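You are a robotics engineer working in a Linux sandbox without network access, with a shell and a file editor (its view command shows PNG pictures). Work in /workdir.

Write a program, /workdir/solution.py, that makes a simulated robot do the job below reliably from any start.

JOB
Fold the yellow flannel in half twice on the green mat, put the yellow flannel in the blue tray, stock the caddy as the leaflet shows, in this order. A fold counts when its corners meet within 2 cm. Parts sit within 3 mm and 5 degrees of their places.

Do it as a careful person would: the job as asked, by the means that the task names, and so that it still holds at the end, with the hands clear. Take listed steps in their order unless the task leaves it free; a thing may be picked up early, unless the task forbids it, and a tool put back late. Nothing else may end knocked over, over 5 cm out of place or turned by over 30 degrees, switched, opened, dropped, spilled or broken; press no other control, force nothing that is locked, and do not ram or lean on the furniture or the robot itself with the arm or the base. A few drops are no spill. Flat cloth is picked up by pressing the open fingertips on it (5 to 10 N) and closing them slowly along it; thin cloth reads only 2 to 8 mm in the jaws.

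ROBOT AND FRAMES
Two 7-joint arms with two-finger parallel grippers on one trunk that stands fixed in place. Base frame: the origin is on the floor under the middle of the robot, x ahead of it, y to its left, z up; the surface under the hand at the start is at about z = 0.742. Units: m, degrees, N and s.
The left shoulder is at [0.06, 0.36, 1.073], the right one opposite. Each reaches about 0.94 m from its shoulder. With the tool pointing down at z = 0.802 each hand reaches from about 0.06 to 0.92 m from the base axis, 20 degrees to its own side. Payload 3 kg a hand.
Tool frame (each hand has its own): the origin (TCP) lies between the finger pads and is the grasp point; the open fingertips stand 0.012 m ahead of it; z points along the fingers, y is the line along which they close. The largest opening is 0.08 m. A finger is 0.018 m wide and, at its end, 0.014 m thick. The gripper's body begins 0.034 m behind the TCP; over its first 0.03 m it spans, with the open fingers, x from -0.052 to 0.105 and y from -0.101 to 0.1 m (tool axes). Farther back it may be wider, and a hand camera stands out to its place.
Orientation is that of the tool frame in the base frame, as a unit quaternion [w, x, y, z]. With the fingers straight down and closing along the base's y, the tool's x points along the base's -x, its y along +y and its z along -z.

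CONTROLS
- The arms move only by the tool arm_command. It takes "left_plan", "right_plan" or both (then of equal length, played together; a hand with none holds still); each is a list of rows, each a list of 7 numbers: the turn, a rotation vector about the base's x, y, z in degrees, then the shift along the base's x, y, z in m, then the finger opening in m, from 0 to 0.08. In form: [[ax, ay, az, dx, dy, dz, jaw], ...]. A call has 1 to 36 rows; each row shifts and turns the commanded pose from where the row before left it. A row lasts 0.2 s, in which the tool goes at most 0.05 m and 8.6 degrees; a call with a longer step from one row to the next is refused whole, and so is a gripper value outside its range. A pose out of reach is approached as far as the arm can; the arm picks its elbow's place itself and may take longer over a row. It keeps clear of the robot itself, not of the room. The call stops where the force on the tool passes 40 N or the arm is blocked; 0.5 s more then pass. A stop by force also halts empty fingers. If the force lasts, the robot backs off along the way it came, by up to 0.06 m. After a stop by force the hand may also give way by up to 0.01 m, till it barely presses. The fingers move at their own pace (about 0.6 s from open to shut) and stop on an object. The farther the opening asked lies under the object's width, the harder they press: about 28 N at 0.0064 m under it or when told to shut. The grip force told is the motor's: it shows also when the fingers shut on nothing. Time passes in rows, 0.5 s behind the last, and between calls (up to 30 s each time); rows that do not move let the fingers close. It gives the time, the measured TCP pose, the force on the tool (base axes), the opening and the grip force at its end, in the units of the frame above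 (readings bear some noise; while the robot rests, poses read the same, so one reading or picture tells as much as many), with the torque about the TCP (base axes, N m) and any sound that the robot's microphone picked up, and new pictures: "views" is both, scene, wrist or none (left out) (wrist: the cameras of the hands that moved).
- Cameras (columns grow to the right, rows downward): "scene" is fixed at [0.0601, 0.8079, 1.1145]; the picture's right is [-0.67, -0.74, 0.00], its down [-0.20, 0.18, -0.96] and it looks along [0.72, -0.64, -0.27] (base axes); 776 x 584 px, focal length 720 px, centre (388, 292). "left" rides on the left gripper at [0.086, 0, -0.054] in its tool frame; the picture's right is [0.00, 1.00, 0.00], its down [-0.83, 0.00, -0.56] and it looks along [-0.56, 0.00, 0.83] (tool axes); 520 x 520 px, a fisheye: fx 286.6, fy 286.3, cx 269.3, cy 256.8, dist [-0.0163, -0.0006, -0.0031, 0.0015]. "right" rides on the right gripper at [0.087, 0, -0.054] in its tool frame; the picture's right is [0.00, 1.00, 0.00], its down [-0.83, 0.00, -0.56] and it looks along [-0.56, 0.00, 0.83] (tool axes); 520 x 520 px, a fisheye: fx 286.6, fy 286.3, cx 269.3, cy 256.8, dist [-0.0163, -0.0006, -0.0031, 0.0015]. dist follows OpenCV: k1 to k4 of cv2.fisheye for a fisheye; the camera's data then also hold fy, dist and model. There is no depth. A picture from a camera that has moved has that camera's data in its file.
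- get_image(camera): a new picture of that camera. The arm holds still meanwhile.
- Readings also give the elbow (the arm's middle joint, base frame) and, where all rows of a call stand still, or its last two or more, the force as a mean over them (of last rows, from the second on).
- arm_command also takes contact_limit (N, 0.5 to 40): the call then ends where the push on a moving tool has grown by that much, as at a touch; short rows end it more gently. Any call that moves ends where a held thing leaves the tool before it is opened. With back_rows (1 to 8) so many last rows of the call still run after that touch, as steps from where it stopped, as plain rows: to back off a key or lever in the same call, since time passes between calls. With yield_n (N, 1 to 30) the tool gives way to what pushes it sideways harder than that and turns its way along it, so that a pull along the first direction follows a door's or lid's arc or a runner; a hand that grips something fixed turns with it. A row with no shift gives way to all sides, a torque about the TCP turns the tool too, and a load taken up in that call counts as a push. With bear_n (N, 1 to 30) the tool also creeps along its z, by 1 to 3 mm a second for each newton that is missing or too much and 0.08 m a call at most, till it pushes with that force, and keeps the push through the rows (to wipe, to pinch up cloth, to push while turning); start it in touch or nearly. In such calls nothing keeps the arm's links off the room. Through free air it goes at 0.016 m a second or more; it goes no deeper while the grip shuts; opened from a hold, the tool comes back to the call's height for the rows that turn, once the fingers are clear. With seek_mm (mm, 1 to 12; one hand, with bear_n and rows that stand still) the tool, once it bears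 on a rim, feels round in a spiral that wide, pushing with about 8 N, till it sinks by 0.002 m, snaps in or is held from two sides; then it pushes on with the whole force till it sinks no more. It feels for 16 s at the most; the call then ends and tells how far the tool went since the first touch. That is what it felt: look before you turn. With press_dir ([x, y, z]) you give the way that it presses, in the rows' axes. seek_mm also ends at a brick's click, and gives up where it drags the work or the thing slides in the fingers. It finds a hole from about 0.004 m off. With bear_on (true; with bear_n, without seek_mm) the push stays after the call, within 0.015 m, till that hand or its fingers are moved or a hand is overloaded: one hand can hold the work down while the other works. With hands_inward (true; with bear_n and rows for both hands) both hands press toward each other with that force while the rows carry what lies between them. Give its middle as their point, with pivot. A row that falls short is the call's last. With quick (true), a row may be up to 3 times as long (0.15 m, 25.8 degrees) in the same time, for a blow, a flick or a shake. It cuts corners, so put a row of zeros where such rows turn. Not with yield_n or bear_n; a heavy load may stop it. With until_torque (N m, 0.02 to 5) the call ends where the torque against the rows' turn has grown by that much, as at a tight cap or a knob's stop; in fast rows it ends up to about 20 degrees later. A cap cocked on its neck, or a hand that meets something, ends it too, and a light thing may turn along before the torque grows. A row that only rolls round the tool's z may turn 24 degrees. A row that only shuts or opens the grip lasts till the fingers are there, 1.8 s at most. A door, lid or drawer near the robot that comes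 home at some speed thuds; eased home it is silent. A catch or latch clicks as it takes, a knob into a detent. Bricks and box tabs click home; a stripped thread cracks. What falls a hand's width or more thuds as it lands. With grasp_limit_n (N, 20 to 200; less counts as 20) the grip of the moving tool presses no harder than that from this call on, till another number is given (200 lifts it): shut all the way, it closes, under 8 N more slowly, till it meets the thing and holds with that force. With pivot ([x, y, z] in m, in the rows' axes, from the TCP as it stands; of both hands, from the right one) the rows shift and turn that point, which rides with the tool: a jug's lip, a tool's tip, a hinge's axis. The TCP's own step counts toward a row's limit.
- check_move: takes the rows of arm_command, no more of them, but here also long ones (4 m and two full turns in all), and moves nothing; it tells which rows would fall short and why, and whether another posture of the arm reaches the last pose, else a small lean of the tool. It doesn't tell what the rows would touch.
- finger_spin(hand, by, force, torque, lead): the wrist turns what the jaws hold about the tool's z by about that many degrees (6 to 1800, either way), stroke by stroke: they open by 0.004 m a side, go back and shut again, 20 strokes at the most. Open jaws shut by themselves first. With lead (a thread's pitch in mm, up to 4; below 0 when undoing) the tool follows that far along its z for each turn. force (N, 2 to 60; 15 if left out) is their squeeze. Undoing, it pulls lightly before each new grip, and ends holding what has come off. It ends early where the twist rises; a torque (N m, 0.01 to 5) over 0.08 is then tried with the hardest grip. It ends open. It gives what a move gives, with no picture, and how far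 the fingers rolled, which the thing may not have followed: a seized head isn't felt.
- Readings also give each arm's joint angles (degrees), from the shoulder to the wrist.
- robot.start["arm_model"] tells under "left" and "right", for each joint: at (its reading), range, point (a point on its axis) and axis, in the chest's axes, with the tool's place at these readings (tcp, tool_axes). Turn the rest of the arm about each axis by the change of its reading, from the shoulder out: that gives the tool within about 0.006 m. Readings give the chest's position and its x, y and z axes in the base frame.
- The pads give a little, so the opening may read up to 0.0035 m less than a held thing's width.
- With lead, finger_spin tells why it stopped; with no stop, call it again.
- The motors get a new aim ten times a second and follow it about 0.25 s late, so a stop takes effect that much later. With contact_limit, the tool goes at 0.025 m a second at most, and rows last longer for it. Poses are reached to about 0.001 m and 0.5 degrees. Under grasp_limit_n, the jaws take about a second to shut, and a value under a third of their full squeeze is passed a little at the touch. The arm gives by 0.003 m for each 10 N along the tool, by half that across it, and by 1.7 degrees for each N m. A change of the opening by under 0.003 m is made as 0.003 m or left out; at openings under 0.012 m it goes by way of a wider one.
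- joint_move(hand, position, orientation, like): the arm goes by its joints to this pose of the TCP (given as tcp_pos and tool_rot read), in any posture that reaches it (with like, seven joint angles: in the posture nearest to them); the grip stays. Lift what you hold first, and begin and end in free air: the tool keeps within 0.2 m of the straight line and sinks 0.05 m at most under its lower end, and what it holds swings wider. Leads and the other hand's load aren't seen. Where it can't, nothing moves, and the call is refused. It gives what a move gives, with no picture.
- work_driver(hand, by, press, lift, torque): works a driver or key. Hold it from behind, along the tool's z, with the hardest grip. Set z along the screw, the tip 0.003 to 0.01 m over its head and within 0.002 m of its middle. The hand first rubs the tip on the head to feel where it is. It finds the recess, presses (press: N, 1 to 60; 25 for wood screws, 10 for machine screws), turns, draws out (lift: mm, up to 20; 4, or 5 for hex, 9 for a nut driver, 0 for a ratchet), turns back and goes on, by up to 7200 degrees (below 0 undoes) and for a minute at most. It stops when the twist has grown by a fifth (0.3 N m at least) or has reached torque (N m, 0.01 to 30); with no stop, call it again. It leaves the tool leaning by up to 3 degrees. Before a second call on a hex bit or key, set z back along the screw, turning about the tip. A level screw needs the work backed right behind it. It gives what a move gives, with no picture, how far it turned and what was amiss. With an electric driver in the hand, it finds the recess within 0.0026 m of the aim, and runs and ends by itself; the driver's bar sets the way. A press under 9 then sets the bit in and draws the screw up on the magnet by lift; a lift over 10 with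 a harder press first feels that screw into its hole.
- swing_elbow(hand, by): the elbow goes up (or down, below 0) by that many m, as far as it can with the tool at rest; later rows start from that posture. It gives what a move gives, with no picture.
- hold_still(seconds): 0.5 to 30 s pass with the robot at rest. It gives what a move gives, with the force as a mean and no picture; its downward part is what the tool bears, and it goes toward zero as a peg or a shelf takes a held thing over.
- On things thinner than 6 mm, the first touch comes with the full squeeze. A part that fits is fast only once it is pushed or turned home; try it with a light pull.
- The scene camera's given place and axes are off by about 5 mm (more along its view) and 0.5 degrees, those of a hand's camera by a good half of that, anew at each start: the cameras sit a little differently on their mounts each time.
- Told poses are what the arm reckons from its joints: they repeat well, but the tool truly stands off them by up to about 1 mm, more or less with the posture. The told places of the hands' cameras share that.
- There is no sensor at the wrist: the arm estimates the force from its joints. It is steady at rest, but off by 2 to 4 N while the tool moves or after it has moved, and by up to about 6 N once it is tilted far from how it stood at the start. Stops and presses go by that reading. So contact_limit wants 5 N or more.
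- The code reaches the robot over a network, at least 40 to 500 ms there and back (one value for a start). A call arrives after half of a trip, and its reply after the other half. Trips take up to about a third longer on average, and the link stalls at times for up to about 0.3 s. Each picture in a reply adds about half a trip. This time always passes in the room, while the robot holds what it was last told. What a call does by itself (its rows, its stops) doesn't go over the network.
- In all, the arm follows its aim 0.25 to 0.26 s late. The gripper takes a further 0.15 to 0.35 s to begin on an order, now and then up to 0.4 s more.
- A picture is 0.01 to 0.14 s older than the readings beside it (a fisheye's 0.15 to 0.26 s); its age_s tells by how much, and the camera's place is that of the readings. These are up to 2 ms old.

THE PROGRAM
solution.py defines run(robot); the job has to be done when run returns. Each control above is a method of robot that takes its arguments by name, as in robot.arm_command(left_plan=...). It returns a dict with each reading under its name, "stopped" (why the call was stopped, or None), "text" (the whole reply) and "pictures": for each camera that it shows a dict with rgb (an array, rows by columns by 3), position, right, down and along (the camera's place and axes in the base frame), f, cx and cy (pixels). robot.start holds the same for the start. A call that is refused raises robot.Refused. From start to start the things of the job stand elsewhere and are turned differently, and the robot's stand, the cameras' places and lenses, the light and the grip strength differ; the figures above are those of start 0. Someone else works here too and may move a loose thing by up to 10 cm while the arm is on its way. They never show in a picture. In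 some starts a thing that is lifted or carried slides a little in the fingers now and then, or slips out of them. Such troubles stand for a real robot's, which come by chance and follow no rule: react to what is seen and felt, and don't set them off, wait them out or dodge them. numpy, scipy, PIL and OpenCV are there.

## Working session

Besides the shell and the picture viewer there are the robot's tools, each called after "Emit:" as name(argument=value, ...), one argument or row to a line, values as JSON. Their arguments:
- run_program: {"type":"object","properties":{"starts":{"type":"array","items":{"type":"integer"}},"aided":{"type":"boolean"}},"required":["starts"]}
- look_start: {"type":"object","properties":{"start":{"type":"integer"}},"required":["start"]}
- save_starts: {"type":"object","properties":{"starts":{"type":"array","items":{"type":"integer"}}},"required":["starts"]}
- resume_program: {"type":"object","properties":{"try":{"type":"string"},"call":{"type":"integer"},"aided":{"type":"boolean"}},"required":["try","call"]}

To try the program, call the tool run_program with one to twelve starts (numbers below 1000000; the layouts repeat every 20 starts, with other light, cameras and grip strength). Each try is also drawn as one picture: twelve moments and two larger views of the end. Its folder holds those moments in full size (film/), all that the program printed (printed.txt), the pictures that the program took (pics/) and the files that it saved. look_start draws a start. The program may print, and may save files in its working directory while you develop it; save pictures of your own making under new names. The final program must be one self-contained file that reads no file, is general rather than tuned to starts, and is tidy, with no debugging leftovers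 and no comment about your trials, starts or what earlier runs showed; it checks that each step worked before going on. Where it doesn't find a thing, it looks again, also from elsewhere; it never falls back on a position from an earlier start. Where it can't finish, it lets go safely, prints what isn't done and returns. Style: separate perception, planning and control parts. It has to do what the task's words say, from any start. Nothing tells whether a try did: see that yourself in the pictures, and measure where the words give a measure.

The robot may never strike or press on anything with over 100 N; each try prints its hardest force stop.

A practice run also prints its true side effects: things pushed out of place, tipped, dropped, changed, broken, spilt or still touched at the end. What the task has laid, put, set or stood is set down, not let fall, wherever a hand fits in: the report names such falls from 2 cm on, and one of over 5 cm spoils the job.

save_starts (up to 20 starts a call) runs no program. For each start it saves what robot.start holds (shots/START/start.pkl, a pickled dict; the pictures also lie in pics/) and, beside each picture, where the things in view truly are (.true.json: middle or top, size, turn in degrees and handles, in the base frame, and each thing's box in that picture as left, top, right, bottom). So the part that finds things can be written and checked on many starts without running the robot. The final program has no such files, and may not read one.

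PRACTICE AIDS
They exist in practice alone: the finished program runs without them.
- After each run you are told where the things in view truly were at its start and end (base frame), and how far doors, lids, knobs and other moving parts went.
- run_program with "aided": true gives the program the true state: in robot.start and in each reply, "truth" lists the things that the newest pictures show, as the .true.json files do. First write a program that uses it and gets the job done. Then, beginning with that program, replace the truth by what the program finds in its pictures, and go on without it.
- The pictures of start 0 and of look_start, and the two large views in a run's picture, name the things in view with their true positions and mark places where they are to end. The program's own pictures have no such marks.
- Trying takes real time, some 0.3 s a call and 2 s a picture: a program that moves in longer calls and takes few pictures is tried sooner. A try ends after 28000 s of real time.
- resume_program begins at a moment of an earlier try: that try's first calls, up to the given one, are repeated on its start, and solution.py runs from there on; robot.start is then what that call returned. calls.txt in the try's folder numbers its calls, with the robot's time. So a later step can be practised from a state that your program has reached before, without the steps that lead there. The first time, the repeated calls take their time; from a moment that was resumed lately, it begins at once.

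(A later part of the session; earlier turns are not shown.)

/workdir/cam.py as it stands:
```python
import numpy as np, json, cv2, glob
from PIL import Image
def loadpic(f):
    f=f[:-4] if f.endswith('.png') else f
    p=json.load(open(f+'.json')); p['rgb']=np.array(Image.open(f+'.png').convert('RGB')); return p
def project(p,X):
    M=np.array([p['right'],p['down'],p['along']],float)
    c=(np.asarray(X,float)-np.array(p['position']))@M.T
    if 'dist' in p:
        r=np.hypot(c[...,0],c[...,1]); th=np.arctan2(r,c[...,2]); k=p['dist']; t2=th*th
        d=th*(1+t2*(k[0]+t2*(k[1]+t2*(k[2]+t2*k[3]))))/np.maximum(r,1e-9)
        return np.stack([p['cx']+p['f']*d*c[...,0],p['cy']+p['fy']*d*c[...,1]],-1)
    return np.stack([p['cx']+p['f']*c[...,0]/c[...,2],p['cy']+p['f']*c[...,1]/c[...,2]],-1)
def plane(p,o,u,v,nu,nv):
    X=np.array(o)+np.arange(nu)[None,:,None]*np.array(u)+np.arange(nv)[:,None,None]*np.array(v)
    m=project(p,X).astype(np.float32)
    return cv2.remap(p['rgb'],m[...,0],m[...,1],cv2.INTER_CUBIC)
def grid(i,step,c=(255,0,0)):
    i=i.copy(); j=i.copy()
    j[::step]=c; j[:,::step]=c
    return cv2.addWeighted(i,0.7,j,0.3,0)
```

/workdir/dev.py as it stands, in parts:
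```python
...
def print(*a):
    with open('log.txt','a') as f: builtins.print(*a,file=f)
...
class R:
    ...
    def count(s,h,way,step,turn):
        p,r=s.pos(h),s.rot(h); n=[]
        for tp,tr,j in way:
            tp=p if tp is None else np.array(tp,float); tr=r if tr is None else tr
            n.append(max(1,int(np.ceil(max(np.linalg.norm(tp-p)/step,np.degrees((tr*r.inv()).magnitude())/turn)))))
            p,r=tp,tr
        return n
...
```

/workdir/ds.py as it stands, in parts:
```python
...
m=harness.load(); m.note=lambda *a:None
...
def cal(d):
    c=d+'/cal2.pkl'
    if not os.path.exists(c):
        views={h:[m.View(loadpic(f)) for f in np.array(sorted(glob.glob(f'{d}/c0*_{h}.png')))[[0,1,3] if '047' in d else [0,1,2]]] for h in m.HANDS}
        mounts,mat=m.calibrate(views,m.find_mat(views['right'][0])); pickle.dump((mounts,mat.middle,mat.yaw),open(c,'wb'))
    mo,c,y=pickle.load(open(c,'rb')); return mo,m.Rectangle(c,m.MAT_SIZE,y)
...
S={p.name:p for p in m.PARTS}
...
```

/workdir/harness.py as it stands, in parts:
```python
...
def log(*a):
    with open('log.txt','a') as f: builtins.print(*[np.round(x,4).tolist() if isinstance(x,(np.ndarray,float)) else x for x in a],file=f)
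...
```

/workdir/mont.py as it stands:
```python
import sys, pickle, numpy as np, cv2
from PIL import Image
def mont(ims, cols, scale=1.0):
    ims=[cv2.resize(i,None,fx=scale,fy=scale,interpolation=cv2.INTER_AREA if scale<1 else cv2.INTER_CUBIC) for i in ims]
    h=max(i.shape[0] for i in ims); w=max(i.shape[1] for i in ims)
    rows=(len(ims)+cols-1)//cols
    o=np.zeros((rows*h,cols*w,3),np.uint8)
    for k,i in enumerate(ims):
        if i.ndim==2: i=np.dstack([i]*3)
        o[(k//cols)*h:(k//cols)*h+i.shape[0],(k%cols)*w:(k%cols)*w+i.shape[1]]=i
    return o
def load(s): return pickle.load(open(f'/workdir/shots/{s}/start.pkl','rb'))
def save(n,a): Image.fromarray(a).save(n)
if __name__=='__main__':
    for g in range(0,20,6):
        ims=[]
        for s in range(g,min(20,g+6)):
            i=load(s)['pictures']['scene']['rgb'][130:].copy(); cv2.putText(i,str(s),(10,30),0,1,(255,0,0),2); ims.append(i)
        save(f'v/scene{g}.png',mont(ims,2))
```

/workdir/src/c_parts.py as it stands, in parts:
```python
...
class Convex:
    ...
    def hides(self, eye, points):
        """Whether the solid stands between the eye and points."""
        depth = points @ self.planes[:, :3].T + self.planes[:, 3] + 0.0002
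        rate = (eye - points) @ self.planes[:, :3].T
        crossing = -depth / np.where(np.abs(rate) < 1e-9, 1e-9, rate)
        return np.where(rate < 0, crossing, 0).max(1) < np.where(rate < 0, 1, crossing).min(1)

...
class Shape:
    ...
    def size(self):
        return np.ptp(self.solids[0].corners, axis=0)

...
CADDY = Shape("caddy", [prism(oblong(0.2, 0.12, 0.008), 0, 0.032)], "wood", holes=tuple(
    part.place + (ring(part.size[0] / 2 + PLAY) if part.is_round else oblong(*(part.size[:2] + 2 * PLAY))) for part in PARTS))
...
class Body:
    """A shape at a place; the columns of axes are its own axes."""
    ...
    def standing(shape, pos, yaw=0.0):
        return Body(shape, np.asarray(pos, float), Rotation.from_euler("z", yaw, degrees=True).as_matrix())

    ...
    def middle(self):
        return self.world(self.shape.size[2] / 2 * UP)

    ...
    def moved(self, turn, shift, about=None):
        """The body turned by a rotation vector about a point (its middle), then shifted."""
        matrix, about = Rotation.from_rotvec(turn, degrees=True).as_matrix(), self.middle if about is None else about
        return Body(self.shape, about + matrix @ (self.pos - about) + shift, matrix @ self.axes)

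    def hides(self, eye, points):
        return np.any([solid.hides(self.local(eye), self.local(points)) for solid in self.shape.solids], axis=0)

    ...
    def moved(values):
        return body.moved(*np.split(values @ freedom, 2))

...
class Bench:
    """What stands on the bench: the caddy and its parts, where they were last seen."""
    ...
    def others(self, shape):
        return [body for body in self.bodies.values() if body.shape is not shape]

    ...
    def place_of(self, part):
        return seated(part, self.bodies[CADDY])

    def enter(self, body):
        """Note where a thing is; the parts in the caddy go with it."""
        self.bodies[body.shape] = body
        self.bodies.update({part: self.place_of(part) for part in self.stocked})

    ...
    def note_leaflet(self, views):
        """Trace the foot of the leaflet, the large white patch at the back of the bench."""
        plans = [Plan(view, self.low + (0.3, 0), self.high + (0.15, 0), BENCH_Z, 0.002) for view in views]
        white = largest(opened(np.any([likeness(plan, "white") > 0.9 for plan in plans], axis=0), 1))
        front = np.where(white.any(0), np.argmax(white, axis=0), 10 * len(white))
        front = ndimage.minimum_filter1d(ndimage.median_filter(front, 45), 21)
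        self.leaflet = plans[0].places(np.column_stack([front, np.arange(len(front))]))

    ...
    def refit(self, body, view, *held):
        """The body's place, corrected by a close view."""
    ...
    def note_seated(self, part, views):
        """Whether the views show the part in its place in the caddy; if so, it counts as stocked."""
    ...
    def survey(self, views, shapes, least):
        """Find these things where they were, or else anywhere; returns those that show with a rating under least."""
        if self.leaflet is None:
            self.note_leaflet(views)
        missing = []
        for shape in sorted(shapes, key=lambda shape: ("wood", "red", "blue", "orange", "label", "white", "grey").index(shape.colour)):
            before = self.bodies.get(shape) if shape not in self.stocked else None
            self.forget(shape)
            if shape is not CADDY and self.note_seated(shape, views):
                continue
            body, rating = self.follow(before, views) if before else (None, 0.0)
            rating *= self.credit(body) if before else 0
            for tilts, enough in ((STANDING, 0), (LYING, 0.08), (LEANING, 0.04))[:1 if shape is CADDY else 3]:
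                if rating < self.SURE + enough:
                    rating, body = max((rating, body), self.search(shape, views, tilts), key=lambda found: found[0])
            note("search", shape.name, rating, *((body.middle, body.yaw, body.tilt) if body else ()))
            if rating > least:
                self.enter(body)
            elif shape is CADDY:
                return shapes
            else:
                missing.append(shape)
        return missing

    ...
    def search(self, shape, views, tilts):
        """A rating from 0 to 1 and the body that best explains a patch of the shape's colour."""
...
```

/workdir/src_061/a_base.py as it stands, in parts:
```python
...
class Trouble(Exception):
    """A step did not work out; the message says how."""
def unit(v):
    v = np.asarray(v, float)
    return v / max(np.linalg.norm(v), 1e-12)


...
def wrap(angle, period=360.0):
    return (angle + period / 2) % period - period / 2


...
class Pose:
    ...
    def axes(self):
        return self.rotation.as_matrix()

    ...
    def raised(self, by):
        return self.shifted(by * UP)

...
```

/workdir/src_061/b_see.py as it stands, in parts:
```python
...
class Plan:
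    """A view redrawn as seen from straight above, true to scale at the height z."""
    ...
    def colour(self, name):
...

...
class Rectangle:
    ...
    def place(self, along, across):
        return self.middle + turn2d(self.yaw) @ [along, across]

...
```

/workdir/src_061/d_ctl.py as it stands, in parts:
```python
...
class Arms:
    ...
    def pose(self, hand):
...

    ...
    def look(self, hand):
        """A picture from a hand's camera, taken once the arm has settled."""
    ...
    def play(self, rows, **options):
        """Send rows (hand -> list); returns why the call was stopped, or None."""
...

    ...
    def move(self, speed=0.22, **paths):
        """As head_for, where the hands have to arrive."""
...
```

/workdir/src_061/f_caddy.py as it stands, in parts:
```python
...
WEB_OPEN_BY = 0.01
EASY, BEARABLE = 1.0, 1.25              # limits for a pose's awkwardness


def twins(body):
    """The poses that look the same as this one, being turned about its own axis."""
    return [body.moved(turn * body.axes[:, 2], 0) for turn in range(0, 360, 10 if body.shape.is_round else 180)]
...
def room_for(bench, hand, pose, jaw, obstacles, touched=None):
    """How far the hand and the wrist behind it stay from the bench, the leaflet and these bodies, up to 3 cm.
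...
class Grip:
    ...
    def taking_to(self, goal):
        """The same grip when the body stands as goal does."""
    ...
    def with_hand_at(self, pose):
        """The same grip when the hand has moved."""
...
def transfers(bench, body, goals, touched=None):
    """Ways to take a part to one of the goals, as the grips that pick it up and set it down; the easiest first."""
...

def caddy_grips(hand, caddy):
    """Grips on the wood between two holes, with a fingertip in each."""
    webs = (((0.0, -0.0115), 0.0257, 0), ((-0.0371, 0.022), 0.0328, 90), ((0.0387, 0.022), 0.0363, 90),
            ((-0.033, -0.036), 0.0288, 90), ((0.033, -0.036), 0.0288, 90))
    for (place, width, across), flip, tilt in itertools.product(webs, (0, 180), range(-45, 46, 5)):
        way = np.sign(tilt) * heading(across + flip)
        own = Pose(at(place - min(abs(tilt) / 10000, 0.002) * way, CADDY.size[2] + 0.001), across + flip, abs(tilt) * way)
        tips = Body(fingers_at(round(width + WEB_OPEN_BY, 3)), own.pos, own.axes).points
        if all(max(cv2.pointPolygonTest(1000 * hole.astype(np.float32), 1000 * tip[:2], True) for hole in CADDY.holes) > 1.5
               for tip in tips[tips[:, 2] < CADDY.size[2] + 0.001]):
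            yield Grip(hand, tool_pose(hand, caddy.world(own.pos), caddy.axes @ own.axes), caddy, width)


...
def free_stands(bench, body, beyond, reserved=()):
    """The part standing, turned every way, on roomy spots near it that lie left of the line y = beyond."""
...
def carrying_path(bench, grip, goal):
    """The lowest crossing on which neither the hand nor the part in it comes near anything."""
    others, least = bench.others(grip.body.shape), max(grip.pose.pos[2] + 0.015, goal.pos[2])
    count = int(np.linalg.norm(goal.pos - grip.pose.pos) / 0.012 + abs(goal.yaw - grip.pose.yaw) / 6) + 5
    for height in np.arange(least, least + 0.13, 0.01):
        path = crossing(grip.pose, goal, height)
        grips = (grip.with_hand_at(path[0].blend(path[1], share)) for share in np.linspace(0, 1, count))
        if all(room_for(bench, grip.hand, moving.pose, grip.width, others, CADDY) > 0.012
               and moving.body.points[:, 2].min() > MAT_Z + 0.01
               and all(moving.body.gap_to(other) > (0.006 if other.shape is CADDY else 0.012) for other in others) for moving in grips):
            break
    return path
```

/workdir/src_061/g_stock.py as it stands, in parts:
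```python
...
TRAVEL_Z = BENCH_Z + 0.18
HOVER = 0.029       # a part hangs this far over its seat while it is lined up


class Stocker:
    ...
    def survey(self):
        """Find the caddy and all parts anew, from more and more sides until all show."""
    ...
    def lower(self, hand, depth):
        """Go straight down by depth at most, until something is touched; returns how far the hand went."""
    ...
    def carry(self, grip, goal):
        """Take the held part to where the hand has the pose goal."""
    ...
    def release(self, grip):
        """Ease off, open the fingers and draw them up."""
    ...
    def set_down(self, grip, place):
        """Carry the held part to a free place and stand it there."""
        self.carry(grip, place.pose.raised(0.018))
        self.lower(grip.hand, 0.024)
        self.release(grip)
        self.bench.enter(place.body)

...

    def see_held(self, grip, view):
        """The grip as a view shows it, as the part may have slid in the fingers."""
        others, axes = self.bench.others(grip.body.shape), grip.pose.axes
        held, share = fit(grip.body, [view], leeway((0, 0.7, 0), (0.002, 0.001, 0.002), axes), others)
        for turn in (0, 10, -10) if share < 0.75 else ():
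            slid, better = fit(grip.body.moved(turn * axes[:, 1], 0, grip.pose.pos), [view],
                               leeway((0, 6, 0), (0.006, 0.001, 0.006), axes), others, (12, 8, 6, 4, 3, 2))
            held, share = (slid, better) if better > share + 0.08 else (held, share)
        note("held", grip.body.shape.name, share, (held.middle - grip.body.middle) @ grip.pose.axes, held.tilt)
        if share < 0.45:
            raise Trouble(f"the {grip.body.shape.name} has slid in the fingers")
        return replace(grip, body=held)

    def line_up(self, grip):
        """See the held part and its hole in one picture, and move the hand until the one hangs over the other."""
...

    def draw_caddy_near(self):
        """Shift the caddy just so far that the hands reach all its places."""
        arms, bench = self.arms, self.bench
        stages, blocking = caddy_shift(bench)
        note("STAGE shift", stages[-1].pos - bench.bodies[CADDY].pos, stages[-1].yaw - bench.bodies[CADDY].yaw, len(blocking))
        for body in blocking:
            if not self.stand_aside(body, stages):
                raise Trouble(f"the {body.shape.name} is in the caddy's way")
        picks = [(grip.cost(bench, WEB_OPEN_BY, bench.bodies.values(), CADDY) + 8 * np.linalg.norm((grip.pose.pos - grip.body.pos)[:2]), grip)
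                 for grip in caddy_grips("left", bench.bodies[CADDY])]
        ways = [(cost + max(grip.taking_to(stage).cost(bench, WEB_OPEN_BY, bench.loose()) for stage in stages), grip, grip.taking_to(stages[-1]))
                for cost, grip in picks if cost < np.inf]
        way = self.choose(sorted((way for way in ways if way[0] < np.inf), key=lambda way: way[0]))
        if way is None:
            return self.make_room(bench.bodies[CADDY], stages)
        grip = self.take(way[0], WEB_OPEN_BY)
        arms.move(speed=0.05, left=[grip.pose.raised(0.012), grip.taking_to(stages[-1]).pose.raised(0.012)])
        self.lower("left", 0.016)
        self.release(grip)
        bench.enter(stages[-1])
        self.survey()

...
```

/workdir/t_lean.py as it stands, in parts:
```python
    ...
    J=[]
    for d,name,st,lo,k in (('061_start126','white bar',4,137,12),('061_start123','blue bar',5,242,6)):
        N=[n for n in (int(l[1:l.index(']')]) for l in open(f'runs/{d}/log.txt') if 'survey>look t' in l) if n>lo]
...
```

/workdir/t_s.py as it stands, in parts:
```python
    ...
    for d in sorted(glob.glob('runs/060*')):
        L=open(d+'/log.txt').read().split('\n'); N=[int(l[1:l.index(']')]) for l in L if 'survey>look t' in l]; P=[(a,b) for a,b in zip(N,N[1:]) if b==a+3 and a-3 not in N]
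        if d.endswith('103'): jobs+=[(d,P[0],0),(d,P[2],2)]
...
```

```bash
cd /workdir; python3 - <<'E'
def edit(p,pairs):
    s=open(p).read()
    for a,b in pairs:
        assert s.count(a)==1,a
        s=s.replace(a,b)
    open(p,'w').write(s)
edit('/workdir/src/f_caddy.py',[
('''EASY, BEARABLE = 1.0, 1.25              # limits for a pose's awkwardness
''','''EASY, BEARABLE = 1.0, 1.25              # limits for a pose's awkwardness
HOLE_DEPTH = CADDY.size[2] - HOLE_FLOOR
MOST_SLIDE = 0.0165                     # a part that slides farther down leaves the fingertips
CAMERA = np.array([0.086, 0.0, -0.054])     # in the tool frame
'''),
("(0.006 if other.shape is CADDY else 0.012) for other in others)","0.014 for other in others)"),
('''def caddy_grips(hand, caddy):''','''def hover_for(bench, place):
    """How far over its seat a held part is lined up: clear of the caddy, and where nothing hides it from the camera."""
    for hover in np.arange(HOLE_DEPTH + MOST_SLIDE, 0.1, 0.008):
        eye = place.pose.raised(hover).pos + place.pose.axes @ CAMERA
        if not any(other.hides(eye, place.body.points + (hover - 0.008) * UP).any() for other in bench.others(place.body.shape)):
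            break
    return hover


def caddy_grips(hand, caddy):''')])
s=open('/workdir/src/g_stock.py').read()
i=s.index('    def see_held(self, grip, view):'); j=s.index('    def draw_caddy_near(self):')
s=s[:i]+'''    def line_up(self, grip, hover):
        """See the held part and its hole in one picture, and move the hand until the one hangs over the other."""
        arms, bench, hand, part = self.arms, self.bench, grip.hand, grip.body.shape
        for _ in range(4):
            view, grip = arms.look(hand), grip.with_hand_at(arms.pose(hand))
            held, share = bench.see_held(grip.body, grip.pose, view)
            note("held", part.name, share, (held.middle - grip.body.middle) @ grip.pose.axes, held.tilt)
            if share < 0.4:
                raise Trouble(f"the {part.name} does not show between the fingers")
            bench.refit(bench.bodies[CADDY], view, held)
            seat, seen = bench.place_of(part), replace(grip, body=held)
            turn = (0 if part.is_round else wrap(seat.yaw - held.yaw, 180)) * UP
            if held.tilt > 3:
                grip, turn = seen, turn + held.tilt * unit(np.cross(held.axes[:, 2], UP))
            shift = seat.pos + hover * UP - held.pos
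            note("off", shift, turn)
            if np.linalg.norm(shift[:2]) < 0.0006 and np.linalg.norm(turn) < 1:
                break
            goal = seen.taking_to(held.moved(turn, shift, held.pos)).pose
            if room_for(bench, hand, goal.raised(-hover), grip.width, bench.others(part), CADDY) < 0:
                raise Trouble(f"the {part.name} has turned too far in the fingers")
            arms.move(speed=0.04, **{hand: goal})

    def insert(self, grip, place):
        """Put the held part into its hole. It may have slid down in the fingers, but by less than the hole is deep."""
        arms, bench, hand, part = self.arms, self.bench, grip.hand, grip.body.shape
        hover, slide = hover_for(bench, place), 0.0
        grip = self.carry(grip, place.pose.raised(hover))

        def short_by():
            return grip.with_hand_at(arms.pose(hand)).body.pos[2] - bench.place_of(part).pos[2]

        for feel in (False, False, True):
            self.line_up(replace(grip, body=grip.body.moved([0, 0, 0], -slide * UP)), hover)
            self.lower(hand, short_by() + 0.006)
            if feel and short_by() > MOST_SLIDE:
                arms.play({hand: [[0] * 7] * 10}, bear_n=9, seek_mm=4, press_dir=DOWN)
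                self.lower(hand, max(short_by(), 0) + 0.006)
            note("STAGE sank", part.name, short_by(), hover)
            if short_by() < MOST_SLIDE:
                break
            slide = np.clip(short_by() - HOLE_DEPTH, 0, MOST_SLIDE)
            arms.move(speed=0.04, **{hand: arms.pose(hand).raised(hover - HOLE_DEPTH)})
        else:
            raise Trouble(f"the {part.name} does not go into its hole")
        self.release(grip)
        view = arms.look(hand)
        bench.refit(bench.bodies[CADDY], view, bench.place_of(part))
        if not bench.note_seated(part, [view]):
            raise Trouble(f"the {part.name} does not show in its place")

'''+s[j:]
s=s.replace("HOVER = 0.029       # a part hangs this far over its seat while it is lined up\n","")
s=s.replace("self.carry(grip, place.pose.raised(0.018))\n        self.lower(grip.hand, 0.024)","self.carry(grip, place.pose.raised(0.02))\n        self.lower(grip.hand, 0.026)")
open('/workdir/src/g_stock.py','w').write(s)
E
cat > t_lean2.py <<'E'
from ds import *
import time
for d,ns,name,stocked in (('061_start126',(142,145),'white bar',4),('061_start123',(245,248),'blue bar',5)):
    d='runs/'+d; V=[view(d,n) for n in ns]; B=m.Bench(cal(d)[1]); t=time.time()
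    first=[int(l[1:l.index(']')]) for l in open(d+'/log.txt') if 'survey>look t' in l][:2]; B.note_leaflet([view(d,n) for n in first])
    B.bodies[m.CADDY]=m.Body.standing(m.CADDY,(0.6,0.0,0.74)); B.stocked=set(m.PARTS[:stocked]); B.enter(B.bodies[m.CADDY])
    print(B.survey(V,(m.CADDY,)+m.PARTS,0.72),time.time()-t); b=B.bodies[S[name]]; print(b.middle,b.tilt,[p.name for p in B.stocked])
    W=m.transfers(B,b,list(m.free_stands(B,b,B.mat.middle[1]))); print(time.time()-t,len(W))
    for c,p,q in W[:3]: print(round(c,2),p.hand,p.pose.yaw.round(),p.pose.lean.round(),p.width,q.pose.yaw.round(),q.pose.lean.round(),q.body.pos)
    W=m.transfers(B,b,m.twins(B.place_of(b.shape)),m.CADDY); print([ (round(c,2),m.hover_for(B,q)) for c,p,q in W[:5]])
E
python3 t_lean2.py; python3 t_s.py | cut -c1-150
```

```text
[] 14.409454107284546
[0.78404891 0.44787259 0.76818328] 39.521063854674864 ['bottle', 'grey bob', 'orange bob', 'red bar']
14.664416074752808 4
1.42 left 29.0 [ 1. -1.] 0.036 -10.0 [39. -7.] [0.66996901 0.3305636  0.74      ]
1.59 left -151.0 [ 1. -1.] 0.036 -10.0 [-39.   7.] [0.66996901 0.3305636  0.74      ]
1.78 left -151.0 [5. 2.] 0.036 -30.0 [-39.  23.] [0.66996901 0.3305636  0.74      ]
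[(np.float64(1.5), np.float64(0.036500000000000005)), (np.float64(1.64), np.float64(0.036500000000000005)), (np.float64(2.19), np.float64(0.036500000000000005)), (np.float64(2.24), np.float64(0.036500000000000005)), (np.float64(2.33), np.float64(0.036500000000000005))]
[] 13.299344778060913
[0.76324997 0.10808402 0.78557471] 52.122861977087695 ['grey bob', 'red bar', 'orange bob', 'bottle', 'white bar']
13.530240297317505 5
1.95 left -165.0 [-7. -3.] 0.022 -100.0 [ 8. 44.] [0.63023827 0.02973777 0.74      ]
1.98 left -165.0 [-2. -1.] 0.022 -100.0 [ 9. 49.] [0.63023827 0.02973777 0.74      ]
2.12 left 15.0 [-12.  -4.] 0.022 -40.0 [ 31. -26.] [ 0.76023827 -0.05026223  0.742     ]
[(np.float64(2.1), np.float64(0.036500000000000005)), (np.float64(2.2), np.float64(0.036500000000000005)), (np.float64(2.51), np.float64(0.036500000000000005)), (np.float64(2.68), np.float64(0.036500000000000005)), (np.float64(2.68), np.float64(0.036500000000000005))]
start100 (22, 25) 22s cadd 0.97 2 | grey 0.86 1 | oran 0.94 1 | bott 0.84 0 | red  0.94 1 | whit 0.97 0 | blue 0.88 0
start100 (186, 189) 20s cadd 0.91 0 | grey 0.80S 2 | oran 0.74S 1 | bott 0.89S 1 | red  0.91S 1 | whit 0.88S 1 | blue 0.84S 0
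start102 (22, 25) 23s cadd 0.99 1 | grey 0.97 1 | oran 0.92 1 | bott 0.90 1 | red  0.95 0 | whit 0.96 2 | blue 1.00 1
start103 (22, 25) 40s cadd 0.98 1 | grey 0.89 0 | oran 0.94 1 | bott 0.78 1 | red  0.93 0 | whit 0.95 1 | blue 0.91 0
start103 (140, 143) 43s cadd 0.93 1 | grey 0.86S 1 | oran 0.75S 2 | bott 0.76 1 | red  0.97 0 | whit 0.93 1 | blue 0.96 0
start104 (22, 25) 24s cadd 1.00 1 | grey 0.90 1 | oran 0.97 1 | bott 0.89 1 | red  0.90 1 | whit 1.00 1 | blue 0.79 1
start104 (190, 193) 22s cadd 0.91 2 | grey 0.93S 2 | oran 0.79S 0 | bott 0.84S 1 | red  0.89S 2 | whit 0.83S 2 | blue 0.88S 2
start107 (22, 25) 44s cadd 0.97 1 | grey 0.80 1 | oran 0.99 1 | bott 0.84 1 | red  0.87 1 | whit 0.95 1 | blue 0.83 1
start107 (177, 180) 37s cadd 0.95 2 | grey 0.80S 1 | oran 0.72S 1 | bott 0.86S 1 | red  0.85S 1 | whit 0.97S 2 | blue 0.82S 1
start108 (22, 25) 22s cadd 1.00 2 | grey 0.90 1 | oran 0.92 1 | bott 0.86 1 | red  0.90 1 | whit 0.97 1 | blue 0.93 2
start108 (172, 175) 20s cadd 0.93 1 | grey 0.78S 1 | oran 0.67S 2 | bott 0.87S 1 | red  0.92S 2 | whit 0.96S 2 | blue 0.96S 2
start109 (22, 25) 23s cadd 0.99 1 | grey 0.89 1 | oran 0.94 0 | bott 0.87 1 | red  0.91 1 | whit 0.91 1 | blue 0.93 1
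start109 (253, 256) 22s cadd 0.94 1 | grey 0.79S 1 | oran 0.78S 2 | bott 0.81S 1 | red  0.92S 1 | whit 0.91S 1 | blue 0.91S 1
start111 (22, 25) 34s cadd 1.00 1 | grey 0.85 1 | oran 0.98 1 | bott 0.82 1 | red  0.93 1 | whit 0.94 1 | blue 0.92 1
start111 (197, 200) 33s cadd 0.91 2 | grey 0.89S 3 | oran 0.82S 2 | bott 0.82S 2 | red  0.97S 1 | whit 0.93S 2 | blue 0.83S 1
start112 (22, 25) 34s cadd 0.98 2 | grey 0.97 1 | oran 0.96 1 | bott 0.79 1 T4 | red  0.98 2 | whit 0.98 2 | blue 0.87 1
start113 (22, 25) 22s cadd 0.98 1 | grey 0.90 2 | oran 0.98 1 | bott 0.85 1 | red  0.94 1 | whit 0.89 0 | blue 0.90 0
start113 (110, 113) 24s cadd 0.93 0 | grey 0.84S 1 | oran 0.69S 1 | bott 0.89S 0 | red  0.94 1 T90 | whit 0.90 0 | blue 0.91 1
start113 (249, 252) 22s cadd 0.94 1 | grey 0.83S 1 | oran 0.77S 1 | bott 0.88S 0 | red  0.82S 1 | whit 0.94S 1 | blue 0.89S 1
start117 (22, 25) 24s cadd 0.97 1 | grey 0.89 1 | oran 1.00 1 | bott 0.85 1 | red  0.98 1 | whit 0.94 1 | blue 0.88 2
start117 (187, 190) 22s cadd 0.95 1 | grey 0.78S 1 | oran 0.83S 0 | bott 0.89S 1 | red  0.90S 1 | whit 0.91S 1 | blue 0.94S 1
start119 (22, 25) 24s cadd 0.98 2 | grey 0.83 2 | oran 0.91 2 | bott 0.83 1 | red  0.93 2 | whit 0.93 2 | blue 0.92 1
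start119 (300, 303) 22s cadd 0.94 1 | grey 0.88S 2 | oran 0.77S 2 | bott 0.89S 2 | red  0.92S 0 | whit 0.86S 1 | blue 0.87S 1
```

```bash
cd /workdir; python3 - <<'E'
def edit(p,pairs):
    s=open(p).read()
    for a,b in pairs:
        assert s.count(a)==1,a
        s=s.replace(a,b)
    open(p,'w').write(s)
edit('/workdir/src/c_parts.py',[('''            if rating > least:
                self.enter(body)
''','''            if rating > least:
                if shape is not CADDY and body.tilt < 5 and np.linalg.norm(body.middle - self.place_of(shape).middle) < 0.003:
                    self.stocked.add(shape)
                self.enter(body)
''')])
E
for s in 0 5 9 12 15 14; do echo == $s; awk '/STAGE first/{f=1} /fold_second>pinch|STAGE second/{f=0} f' runs/057_start$s/log.txt | grep -v "look\|wait" | sed 's/{[^}]*}//; s/t=[0-9.]* r=[0-9]*//' | cut -c1-150 | tail -n +3 | head -24; done
```

```text
== 0
box [0.1665, 0.3222] -0.5027 1.0201 0.9553
[88] fold_second>move>head_for    l:[0.5729, 0.1441, 0.9122] F[0.9, 0.7, -1.1] w0.08 g0.1 r:[0.6613, -0.2968, 0.9114] F[-0.8, 1.0, -1.1] w0.08 g0.2
[89] touch_down>move>head_for    l:[0.5837, -0.0568, 0.7612] F[0.0, 0.3, -1.2] w0.0388 g0.0
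[90] take_open_edge>touch_down>press    l:[0.5841, -0.0564, 0.7578] F[-1.4, 2.8, 5.3] w0.0387 g0.0
[91] fold_and_stow>fold_second>take_open_edge    l:[0.5973, -0.057, 0.7573] F[-2.2, 2.5, 4.4] w0.0387 g0.1
[92] take_open_edge>move>head_for    l:[0.5981, -0.0559, 0.794] F[0.5, 1.5, -1.6] w0.0388 g0.0
[95] touch_down>move>head_for    l:[0.5773, -0.0568, 0.7604] F[0.4, 2.1, 0.4] w0.0388 g0.0
[96] pinch>touch_down>press    l:[0.5774, -0.0566, 0.7582] F[-4.9, 6.5, 11.3] w0.0388 g0.1
[97] fold_second>take_open_edge>pinch    l:[0.5783, -0.0568, 0.7585] F[0.1, 2.6, 7.4] w0.0035 g28.4
[98] fold_second>take_open_edge>pinch    l:[0.5777, -0.0563, 0.7656] F[0.4, 0.4, -1.3] w0.0034 g28.0
[99] take_open_edge>move>head_for    l:[0.5778, -0.0558, 0.771] F[0.9, 1.3, -1.5] w0.0034 g27.9
mat shows -0.29260743
[102] touch_down>move>head_for    r:[0.7202, -0.0573, 0.7628] F[-0.2, 0.4, -0.1] w0.039 g0.0
[103] pinch>touch_down>press    r:[0.7211, -0.0571, 0.7561] F[-2.6, -0.6, 7.9] w0.039 g0.1
== 5
box [0.1667, 0.3231] -0.1891 1.0223 0.9535
[107] fold_second>move>head_for    l:[0.5725, 0.0457, 0.9107] F[0.1, 0.5, 0.8] w0.08 g0.1 r:[0.6619, -0.3934, 0.9121] F[0.3, 0.8, -1.0] w0.0799 g0.0
[108] touch_down>move>head_for    l:[0.5846, -0.1543, 0.7616] F[0.1, 1.4, 0.2] w0.0393 g0.2
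[109] take_open_edge>touch_down>press    l:[0.5848, -0.1542, 0.7566] F[0.0, -0.1, 4.4] w0.0393 g0.1
[110] fold_and_stow>fold_second>take_open_edge    l:[0.5983, -0.1546, 0.7565] F[-2.0, 1.5, 4.9] w0.0393 g0.1
[111] take_open_edge>move>head_for    l:[0.5986, -0.1535, 0.7941] F[0.3, 0.3, 0.5] w0.0393 g0.0
[114] touch_down>move>head_for    l:[0.5763, -0.1549, 0.7606] F[-0.4, 0.2, 0.8] w0.0393 g0.0
[115] pinch>touch_down>press    l:[0.577, -0.155, 0.7576] F[-5.3, 6.2, 12.6] w0.039 g0.1
[116] take_open_edge>pinch>level    l:[0.5765, -0.1556, 0.7573] F[-1.4, 0.9, 6.0] w0.039 g0.0
[117] fold_second>take_open_edge>pinch    l:[0.5771, -0.156, 0.7569] F[-0.8, 0.4, 9.7] w0.005 g8.9
[118] fold_second>take_open_edge>pinch    l:[0.5762, -0.1544, 0.7641] F[0.4, 0.5, 0.4] w0.0045 g7.1
[119] take_open_edge>move>head_for    l:[0.576, -0.1542, 0.769] F[-0.6, 0.9, 2.0] w0.0045 g7.3
mat shows -0.39310053
[122] touch_down>move>head_for    r:[0.7223, -0.1547, 0.7628] F[0.4, -0.2, -0.9] w0.0389 g0.1
[123] pinch>touch_down>press    r:[0.7225, -0.1548, 0.756] F[-3.8, -1.4, 9.4] w0.0389 g0.0
== 9
box [0.1656, 0.324] 0.1923 1.0179 0.9533
[145] fold_second>move>head_for    l:[0.5747, 0.0463, 0.912] F[0.0, 0.7, 1.2] w0.0797 g0.1 r:[0.6631, -0.3951, 0.9105] F[-0.3, 2.0, -1.0] w0.08 g0.1
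[146] touch_down>move>head_for    l:[0.5864, -0.1559, 0.7611] F[-1.8, -0.3, 0.1] w0.0385 g0.1
[147] take_open_edge>touch_down>press    l:[0.5866, -0.1563, 0.7569] F[-2.0, 2.4, 5.3] w0.0385 g0.0
[148] fold_and_stow>fold_second>take_open_edge    l:[0.5994, -0.1565, 0.7568] F[-3.0, 0.6, 4.3] w0.0385 g0.0
[149] take_open_edge>move>head_for    l:[0.6, -0.1554, 0.7939] F[-0.6, 0.0, 0.2] w0.0385 g0.0
[152] touch_down>move>head_for    l:[0.5795, -0.1552, 0.7603] F[0.2, 0.1, 0.9] w0.0385 g0.1
[153] pinch>touch_down>press    l:[0.5798, -0.1554, 0.7584] F[-0.4, 1.9, 5.3] w0.0385 g0.1
[154] take_open_edge>pinch>level    l:[0.5798, -0.1556, 0.7585] F[-2.5, 3.6, 9.3] w0.0391 g1.6
[155] fold_second>take_open_edge>pinch    l:[0.5812, -0.155, 0.7585] F[0.8, 2.5, 6.9] w0.0 g18.2
[156] fold_second>take_open_edge>pinch    l:[0.5803, -0.1552, 0.7675] F[-0.5, 0.0, 0.0] w0.0 g18.0
pinch False
[157] take_open_edge>let_go>grip    l:[0.5803, -0.1552, 0.7674] F[-0.6, 0.0, -0.1] w0.0502 g0.2
[158] let_go>move>head_for    l:[0.5799, -0.155, 0.8275] F[-1.1, 1.1, 0.1] w0.0502 g0.1
[159] touch_down>move>head_for    l:[0.5936, -0.1555, 0.7608] F[-0.7, 0.7, 0.8] w0.0393 g0.1
[160] take_open_edge>touch_down>press    l:[0.5941, -0.1556, 0.7568] F[-1.5, 1.4, 4.9] w0.0393 g0.3
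[161] fold_and_stow>fold_second>take_open_edge    l:[0.6022, -0.1559, 0.7568] F[-2.6, 0.8, 4.4] w0.0393 g0.0
[162] take_open_edge>move>head_for    l:[0.6027, -0.1552, 0.7943] F[-0.9, 1.0, 0.4] w0.0393 g0.0
[165] touch_down>move>head_for    l:[0.5799, -0.1548, 0.7607] F[0.2, 0.0, 0.6] w0.0393 g0.1
[166] pinch>touch_down>press    l:[0.5802, -0.1548, 0.7583] F[-1.5, 4.3, 8.7] w0.0393 g0.0
[167] take_open_edge>pinch>level    l:[0.5803, -0.155, 0.7587] F[-2.5, 3.7, 8.6] w0.0384 g1.3
[168] fold_second>take_open_edge>pinch    l:[0.5816, -0.1542, 0.7584] F[1.0, 4.3, 8.7] w0.0031 g7.6
[169] fold_second>take_open_edge>pinch    l:[0.5801, -0.1545, 0.767] F[-0.7, 0.2, -0.1] w0.003 g7.3
[170] take_open_edge>move>head_for    l:[0.5803, -0.1543, 0.7716] F[-0.3, 1.4, -0.8] w0.003 g7.6
== 12
box [0.1665, 0.323] 0.1962 1.016 0.9489
[85] fold_second>move>head_for    l:[0.5708, 0.2435, 0.9129] F[1.6, 0.7, -0.3] w0.0796 g0.1 r:[0.6621, -0.1948, 0.9121] F[1.3, 1.6, -1.9] w0.08 g0.0
[86] touch_down>move>head_for    l:[0.5838, 0.0447, 0.761] F[0.4, 1.8, 1.4] w0.0394 g0.0
[87] take_open_edge>touch_down>press    l:[0.5839, 0.044, 0.7571] F[0.7, 1.1, 3.8] w0.0386 g0.1
[88] fold_and_stow>fold_second>take_open_edge    l:[0.5971, 0.0441, 0.757] F[-1.1, 1.6, 4.9] w0.0386 g0.1
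[89] take_open_edge>move>head_for    l:[0.5978, 0.0448, 0.7949] F[1.6, 0.0, 1.0] w0.0386 g0.1
[92] touch_down>move>head_for    l:[0.5764, 0.0429, 0.7604] F[0.8, -0.6, 2.6] w0.0386 g0.0
[93] pinch>touch_down>press    l:[0.5763, 0.0434, 0.7584] F[0.3, -0.8, 4.8] w0.0386 g0.1
[94] fold_second>take_open_edge>pinch    l:[0.5762, 0.041, 0.758] F[0.8, -4.2, 9.4] w0.0 g18.8
[95] fold_second>take_open_edge>pinch    l:[0.5764, 0.0441, 0.7669] F[2.2, 0.9, -0.3] w0.0 g18.4
pinch False
[96] take_open_edge>let_go>grip    l:[0.5764, 0.044, 0.767] F[2.2, 0.9, -0.2] w0.0499 g0.0
[97] let_go>move>head_for    l:[0.5765, 0.0437, 0.8271] F[0.8, -1.0, 0.3] w0.0499 g0.1
[98] touch_down>move>head_for    l:[0.59, 0.0433, 0.7606] F[1.3, 0.1, 0.0] w0.039 g0.0
[99] take_open_edge>touch_down>press    l:[0.5898, 0.0433, 0.7568] F[-0.1, 2.4, 5.4] w0.039 g0.0
[100] fold_and_stow>fold_second>take_open_edge    l:[0.5978, 0.0426, 0.7566] F[-0.6, 2.0, 4.0] w0.039 g0.0
[101] take_open_edge>move>head_for    l:[0.5988, 0.0441, 0.7953] F[0.9, 2.5, -0.8] w0.039 g0.1
[104] touch_down>move>head_for    l:[0.5755, 0.0437, 0.7604] F[0.0, -1.6, 0.6] w0.039 g0.0
[105] pinch>touch_down>press    l:[0.5758, 0.0438, 0.7579] F[-0.2, -0.1, 6.0] w0.039 g0.2
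[106] take_open_edge>pinch>level    l:[0.5758, 0.0439, 0.7579] F[0.1, -0.3, 7.5] w0.039 g0.0
[107] fold_second>take_open_edge>pinch    l:[0.576, 0.0444, 0.7571] F[-0.1, 1.0, 8.5] w0.0027 g3.9
[108] fold_second>take_open_edge>pinch    l:[0.5757, 0.0435, 0.7672] F[1.1, -0.7, 1.0] w0.0027 g3.3
[109] take_open_edge>move>head_for    l:[0.5759, 0.0436, 0.772] F[1.5, -0.2, 0.7] w0.0027 g3.3
mat shows -0.33258185
== 15
box [0.1672, 0.3218] -0.1897 1.0233 0.9554
[133] fold_second>move>head_for    l:[0.5712, 0.0956, 0.9123] F[0.6, -0.8, -0.6] w0.0801 g0.0 r:[0.663, -0.3463, 0.9133] F[0.8, 2.6, 3.6] w0.0801 g0.1
[134] touch_down>move>head_for    l:[0.583, -0.1049, 0.7611] F[0.3, 0.5, 0.9] w0.0394 g0.1
[135] take_open_edge>touch_down>press    l:[0.5832, -0.1047, 0.7571] F[-0.8, 1.4, 3.5] w0.0394 g0.1
[136] fold_and_stow>fold_second>take_open_edge    l:[0.597, -0.1054, 0.7567] F[-0.9, 0.5, 2.4] w0.0394 g0.1
[137] take_open_edge>move>head_for    l:[0.5972, -0.1047, 0.7943] F[1.7, 0.0, -2.1] w0.0394 g0.0
[140] touch_down>move>head_for    l:[0.5753, -0.1053, 0.7602] F[0.2, -0.4, -1.4] w0.0394 g0.0
[141] pinch>touch_down>press    l:[0.5749, -0.1056, 0.7569] F[-0.7, -3.1, 9.7] w0.0386 g0.0
[142] take_open_edge>pinch>level    l:[0.5749, -0.106, 0.757] F[-1.5, 2.7, 8.9] w0.0389 g0.2
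[143] fold_second>take_open_edge>pinch    l:[0.5752, -0.1076, 0.7569] F[-0.6, -0.1, 10.8] w0.0037 g15.5
[144] fold_second>take_open_edge>pinch    l:[0.5756, -0.1048, 0.7634] F[-0.3, -1.0, -2.0] w0.0036 g14.5
[145] take_open_edge>move>head_for    l:[0.5757, -0.1049, 0.768] F[0.6, 0.8, -2.9] w0.0036 g14.9
mat shows -0.33005965
[148] touch_down>move>head_for    r:[0.7218, -0.1041, 0.7619] F[1.3, 1.4, 4.4] w0.0389 g0.0
[149] pinch>touch_down>press    r:[0.7219, -0.1048, 0.7561] F[0.0, 0.8, 7.3] w0.0389 g0.0
== 14
box [0.168, 0.325] 0.0 1.0074 0.927
[173] fold_second>move>head_for    l:[0.5724, 0.0431, 0.9112] F[2.5, 1.9, 1.7] w0.0799 g0.0 r:[0.6611, -0.3958, 0.9112] F[1.2, 0.3, -0.6] w0.0799 g0.0
[174] touch_down>move>head_for    l:[0.5853, -0.1559, 0.7614] F[2.2, 2.4, 1.5] w0.0391 g0.0
[175] take_open_edge>touch_down>press    l:[0.5853, -0.1556, 0.7572] F[1.6, 1.0, 4.4] w0.0391 g0.0
[176] fold_and_stow>fold_second>take_open_edge    l:[0.5984, -0.1559, 0.7569] F[-1.0, 2.2, 4.4] w0.0391 g0.0
[177] take_open_edge>move>head_for    l:[0.5994, -0.1556, 0.7945] F[1.2, 0.1, -0.4] w0.0391 g0.1
[180] touch_down>move>head_for    l:[0.5777, -0.156, 0.7602] F[0.3, 1.9, 1.4] w0.0391 g0.1
[181] pinch>touch_down>press    l:[0.578, -0.1561, 0.7582] F[-1.0, 5.2, 7.8] w0.0391 g0.0
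[182] take_open_edge>pinch>level    l:[0.5783, -0.1562, 0.7587] F[0.5, 0.9, 3.8] w0.0381 g1.4
[183] take_open_edge>pinch>level    l:[0.5785, -0.1568, 0.7587] F[-0.1, 2.2, 8.7] w0.0391 g1.1
[184] take_open_edge>pinch>level    l:[0.5786, -0.1569, 0.7584] F[0.7, 0.9, 8.9] w0.0391 g0.0
[185] fold_second>take_open_edge>pinch    l:[0.5791, -0.157, 0.7584] F[2.5, 2.7, 7.5] w0.0044 g10.8
[186] fold_second>take_open_edge>pinch    l:[0.5783, -0.1558, 0.7665] F[1.6, 0.9, 0.8] w0.0041 g9.7
[187] take_open_edge>move>head_for    l:[0.578, -0.1557, 0.7712] F[1.2, 1.8, -0.7] w0.0041 g9.5
mat shows -0.36135495
[190] touch_down>move>head_for    r:[0.7203, -0.156, 0.7618] F[0.6, 0.2, 1.6] w0.0391 g0.1
[191] pinch>touch_down>press    r:[0.7211, -0.1564, 0.7562] F[-3.3, -1.0, 9.1] w0.0391 g0.0
```

```bash
cd /workdir; cat > t_gap.py <<'E'
import glob,re,sys,numpy as np,json
for d in sorted(sum([glob.glob(f'runs/{r}*') for r in sys.argv[1:]],[])):
    C=None; st=''; out=[]
    for l in open(d+'/log.txt'):
        mm=re.search(r'(\[\[.*\]\]) ([\d.]+)\s*$',l)
        if l.startswith('[') and mm: C=np.array(json.loads(mm[1]))
        if l.startswith('STAGE'): st=l.split()[1]
        if l.startswith('box') and st in('second','tray') and C is not None:
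            v=[float(x) for x in re.findall(r'-?[\d.]+',l)]; g=np.linalg.norm(C[:,None]-C[None],axis=-1).max()*1000
            o=np.argsort(C[:,2]); rel=((C-C.mean(0))[o,:2]*1000).round().astype(int).tolist()
            out.append(f"{st[:1]} {g:3.0f} box {v[0]*1000:.0f} {v[1]*1000:.0f} f{v[4]:.3f}"+(f' {rel}'.replace(' ','') if st=='second' else ''))
        if l.startswith('thick'): out.append(l.strip())
    if out: print(d[5:].replace('start',''),' | '.join(out))
E
python3 t_gap.py 055 056 057; cat sm.py
```

```text
057_0 s  12 box 166 168 f0.956[[6,-2],[-3,-2],[0,8],[-3,-5]] | t  11 box 162 165 f0.950
057_10 s  15 box 171 167 f0.947[[6,-6],[-1,7],[-4,-2],[-2,0]] | t  13 box 167 163 f0.948
057_12 s  22 box 175 165 f0.954[[3,-9],[-2,4],[2,13],[-5,-6]] | t  19 box 170 167 f0.931
057_14 s  67 box 171 168 f0.952[[-8,3],[39,-25],[-17,12],[-13,12]] | t  65 box 169 163 f0.955
057_15 s  29 box 173 180 f0.906[[6,-5],[-7,11],[6,-15],[-5,8]]
057_5 s   8 box 168 168 f0.949[[4,-2],[-2,1],[-2,3],[1,-3]] | t  13 box 164 167 f0.959
057_6 s  19 box 165 168 f0.957[[3,-4],[3,10],[0,1],[-5,-7]] | t  15 box 166 166 f0.943
057_7 s  52 box 170 176 f0.909[[-13,-3],[-12,11],[-5,7],[32,-15]] | t  54 box 167 166 f0.939
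057_9 s  54 box 182 170 f0.937[[17,16],[17,5],[-16,5],[-17,-25]]
"""Compact summary of a batch: notes, stops and corner states."""
import sys,glob,re,numpy as np,ast
pat=sys.argv[2] if len(sys.argv)>2 else '.'
for d in sorted(glob.glob(f'runs/{sys.argv[1]}*')):
    out=[]; stage=''
    for l in open(d+'/log.txt'):
        l=l.strip()
        if l.startswith('['):
            n=l[1:l.index(']')]
            if 'STOP' in l: out.append(f"[{n} {l.split()[1]} {l[l.index('STOP'):][:48]}]")
            c=re.search(r'(\[\[.*\]\]) ([0-9.]+)',l)
            if c and stage:
                C=np.array(ast.literal_eval(c.group(1))); D=np.linalg.norm(C[:,None]-C,axis=2)
                if stage=='first':
                    o=np.argsort(C[:,1]); out.append(f'#{n} '+' '.join(str(np.round((C[a]-C[b])*1000).astype(int).tolist()) for a,b in(o[:2],o[2:])))
                else: out.append(f'#{n} {int(D.max()*1000)}mm '+str(np.round((C-C.mean(0))*1000).astype(int).tolist()).replace(' ',''))
                stage=''
        elif l.startswith('STAGE'): stage=l.split()[1]; out.append(stage.upper())
        elif re.match(r'(share|mat |tray |File|Traceback|[~^]|self\.|try|m\.|arms|aside|raise|return|sol\.|folder)',l): pass
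        else: out.append(re.sub(r'(\d\.\d{3})\d+',r'\1',l)[:70])
    print(d[9:],'|',' | '.join(o for o in out if re.search(pat,o)))
```

```bash
cd /workdir; python3 sm.py 057 '^#' | cut -c1-110; cat > t_e.py <<'E'
from ds import *
import sys,re
ims=[]
for s in sys.argv[2:]:
    d=f'runs/{sys.argv[1]}_start{s}'; L=open(d+'/log.txt').read().split('\n'); n=[int(l[1:l.index(']')]) for l in L if 'take_open_edge>see>look t' in l][0]
    v=view(d,n); c=v.pose.pos[:2]; P=m.Plan(v,c+(-0.05,-0.07),c+(0.03,0.07),0.744,0.0003); i=P.image; g=i.mean(-1); lo,hi=np.percentile(g[P.colour('yellow')],(2,99.5))
    i=np.clip((i-0.6*lo)/(hi-0.6*lo)*170,0,255).astype(np.uint8)[::-1,::-1].copy(); cv2.putText(i,str(s),(5,20),0,0.7,(255,255,255),2); ims.append(i)
save('v/a.png',mont(ims,3))
E
python3 t_e.py 057 0 5 6 10 12 15 9 14 7
```

```text
start0 | #87 [1, -2, -3] [-1, -1, 2] | #113 12mm [[6,-2,-3],[-3,-5,2],[0,8,1],[-3,-2,-2]] | #129 11mm [[4,4,-3
start10 | #118 [-1, -5, -6] [2, -1, -1] | #145 14mm [[6,-6,-2],[-2,0,5],[-1,7,-2],[-4,-2,-1]] | #161 12mm [[7,
start12 | #84 [0, -3, -5] [1, -1, -1] | #123 22mm [[3,-9,-2],[-5,-6,7],[2,13,-1],[-2,4,-2]] | #139 19mm [[1,-1
start14 | #172 [-1, -1, 9] [-1, -4, 1] | #201 67mm [[-8,3,-5],[-17,12,-1],[-13,12,9],[39,-25,-4]] | #217 65mm 
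start15 | #132 [0, -1, -2] [0, -3, 2] | #159 29mm [[6,-5,0],[-7,11,0],[-5,8,2],[6,-15,0]]
start17 | 
start18 | #176 [-1, -7, -7] [5, -11, 3]
start2 | 
start5 | #106 [1, -7, -2] [2, -2, -2] | #133 8mm [[4,-2,-3],[1,-3,3],[-2,3,0],[-2,1,-2]] | #150 13mm [[3,4,-2]
start6 | #82 [-1, 0, 2] [1, -3, -1] | #112 19mm [[3,-4,-2],[-5,-7,3],[3,10,-2],[0,1,0]] | #129 14mm [[3,1,-3],
start7 | #123 [0, -5, -2] [0, -2, -6] | #149 51mm [[32,-15,5],[-5,7,0],[-12,11,-3],[-13,-3,-3]] | #165 53mm [[
start9 | #144 [0, -3, 7] [-1, -3, 1] | #184 53mm [[17,16,-2],[-16,5,-1],[-17,-25,5],[17,5,-2]]
```

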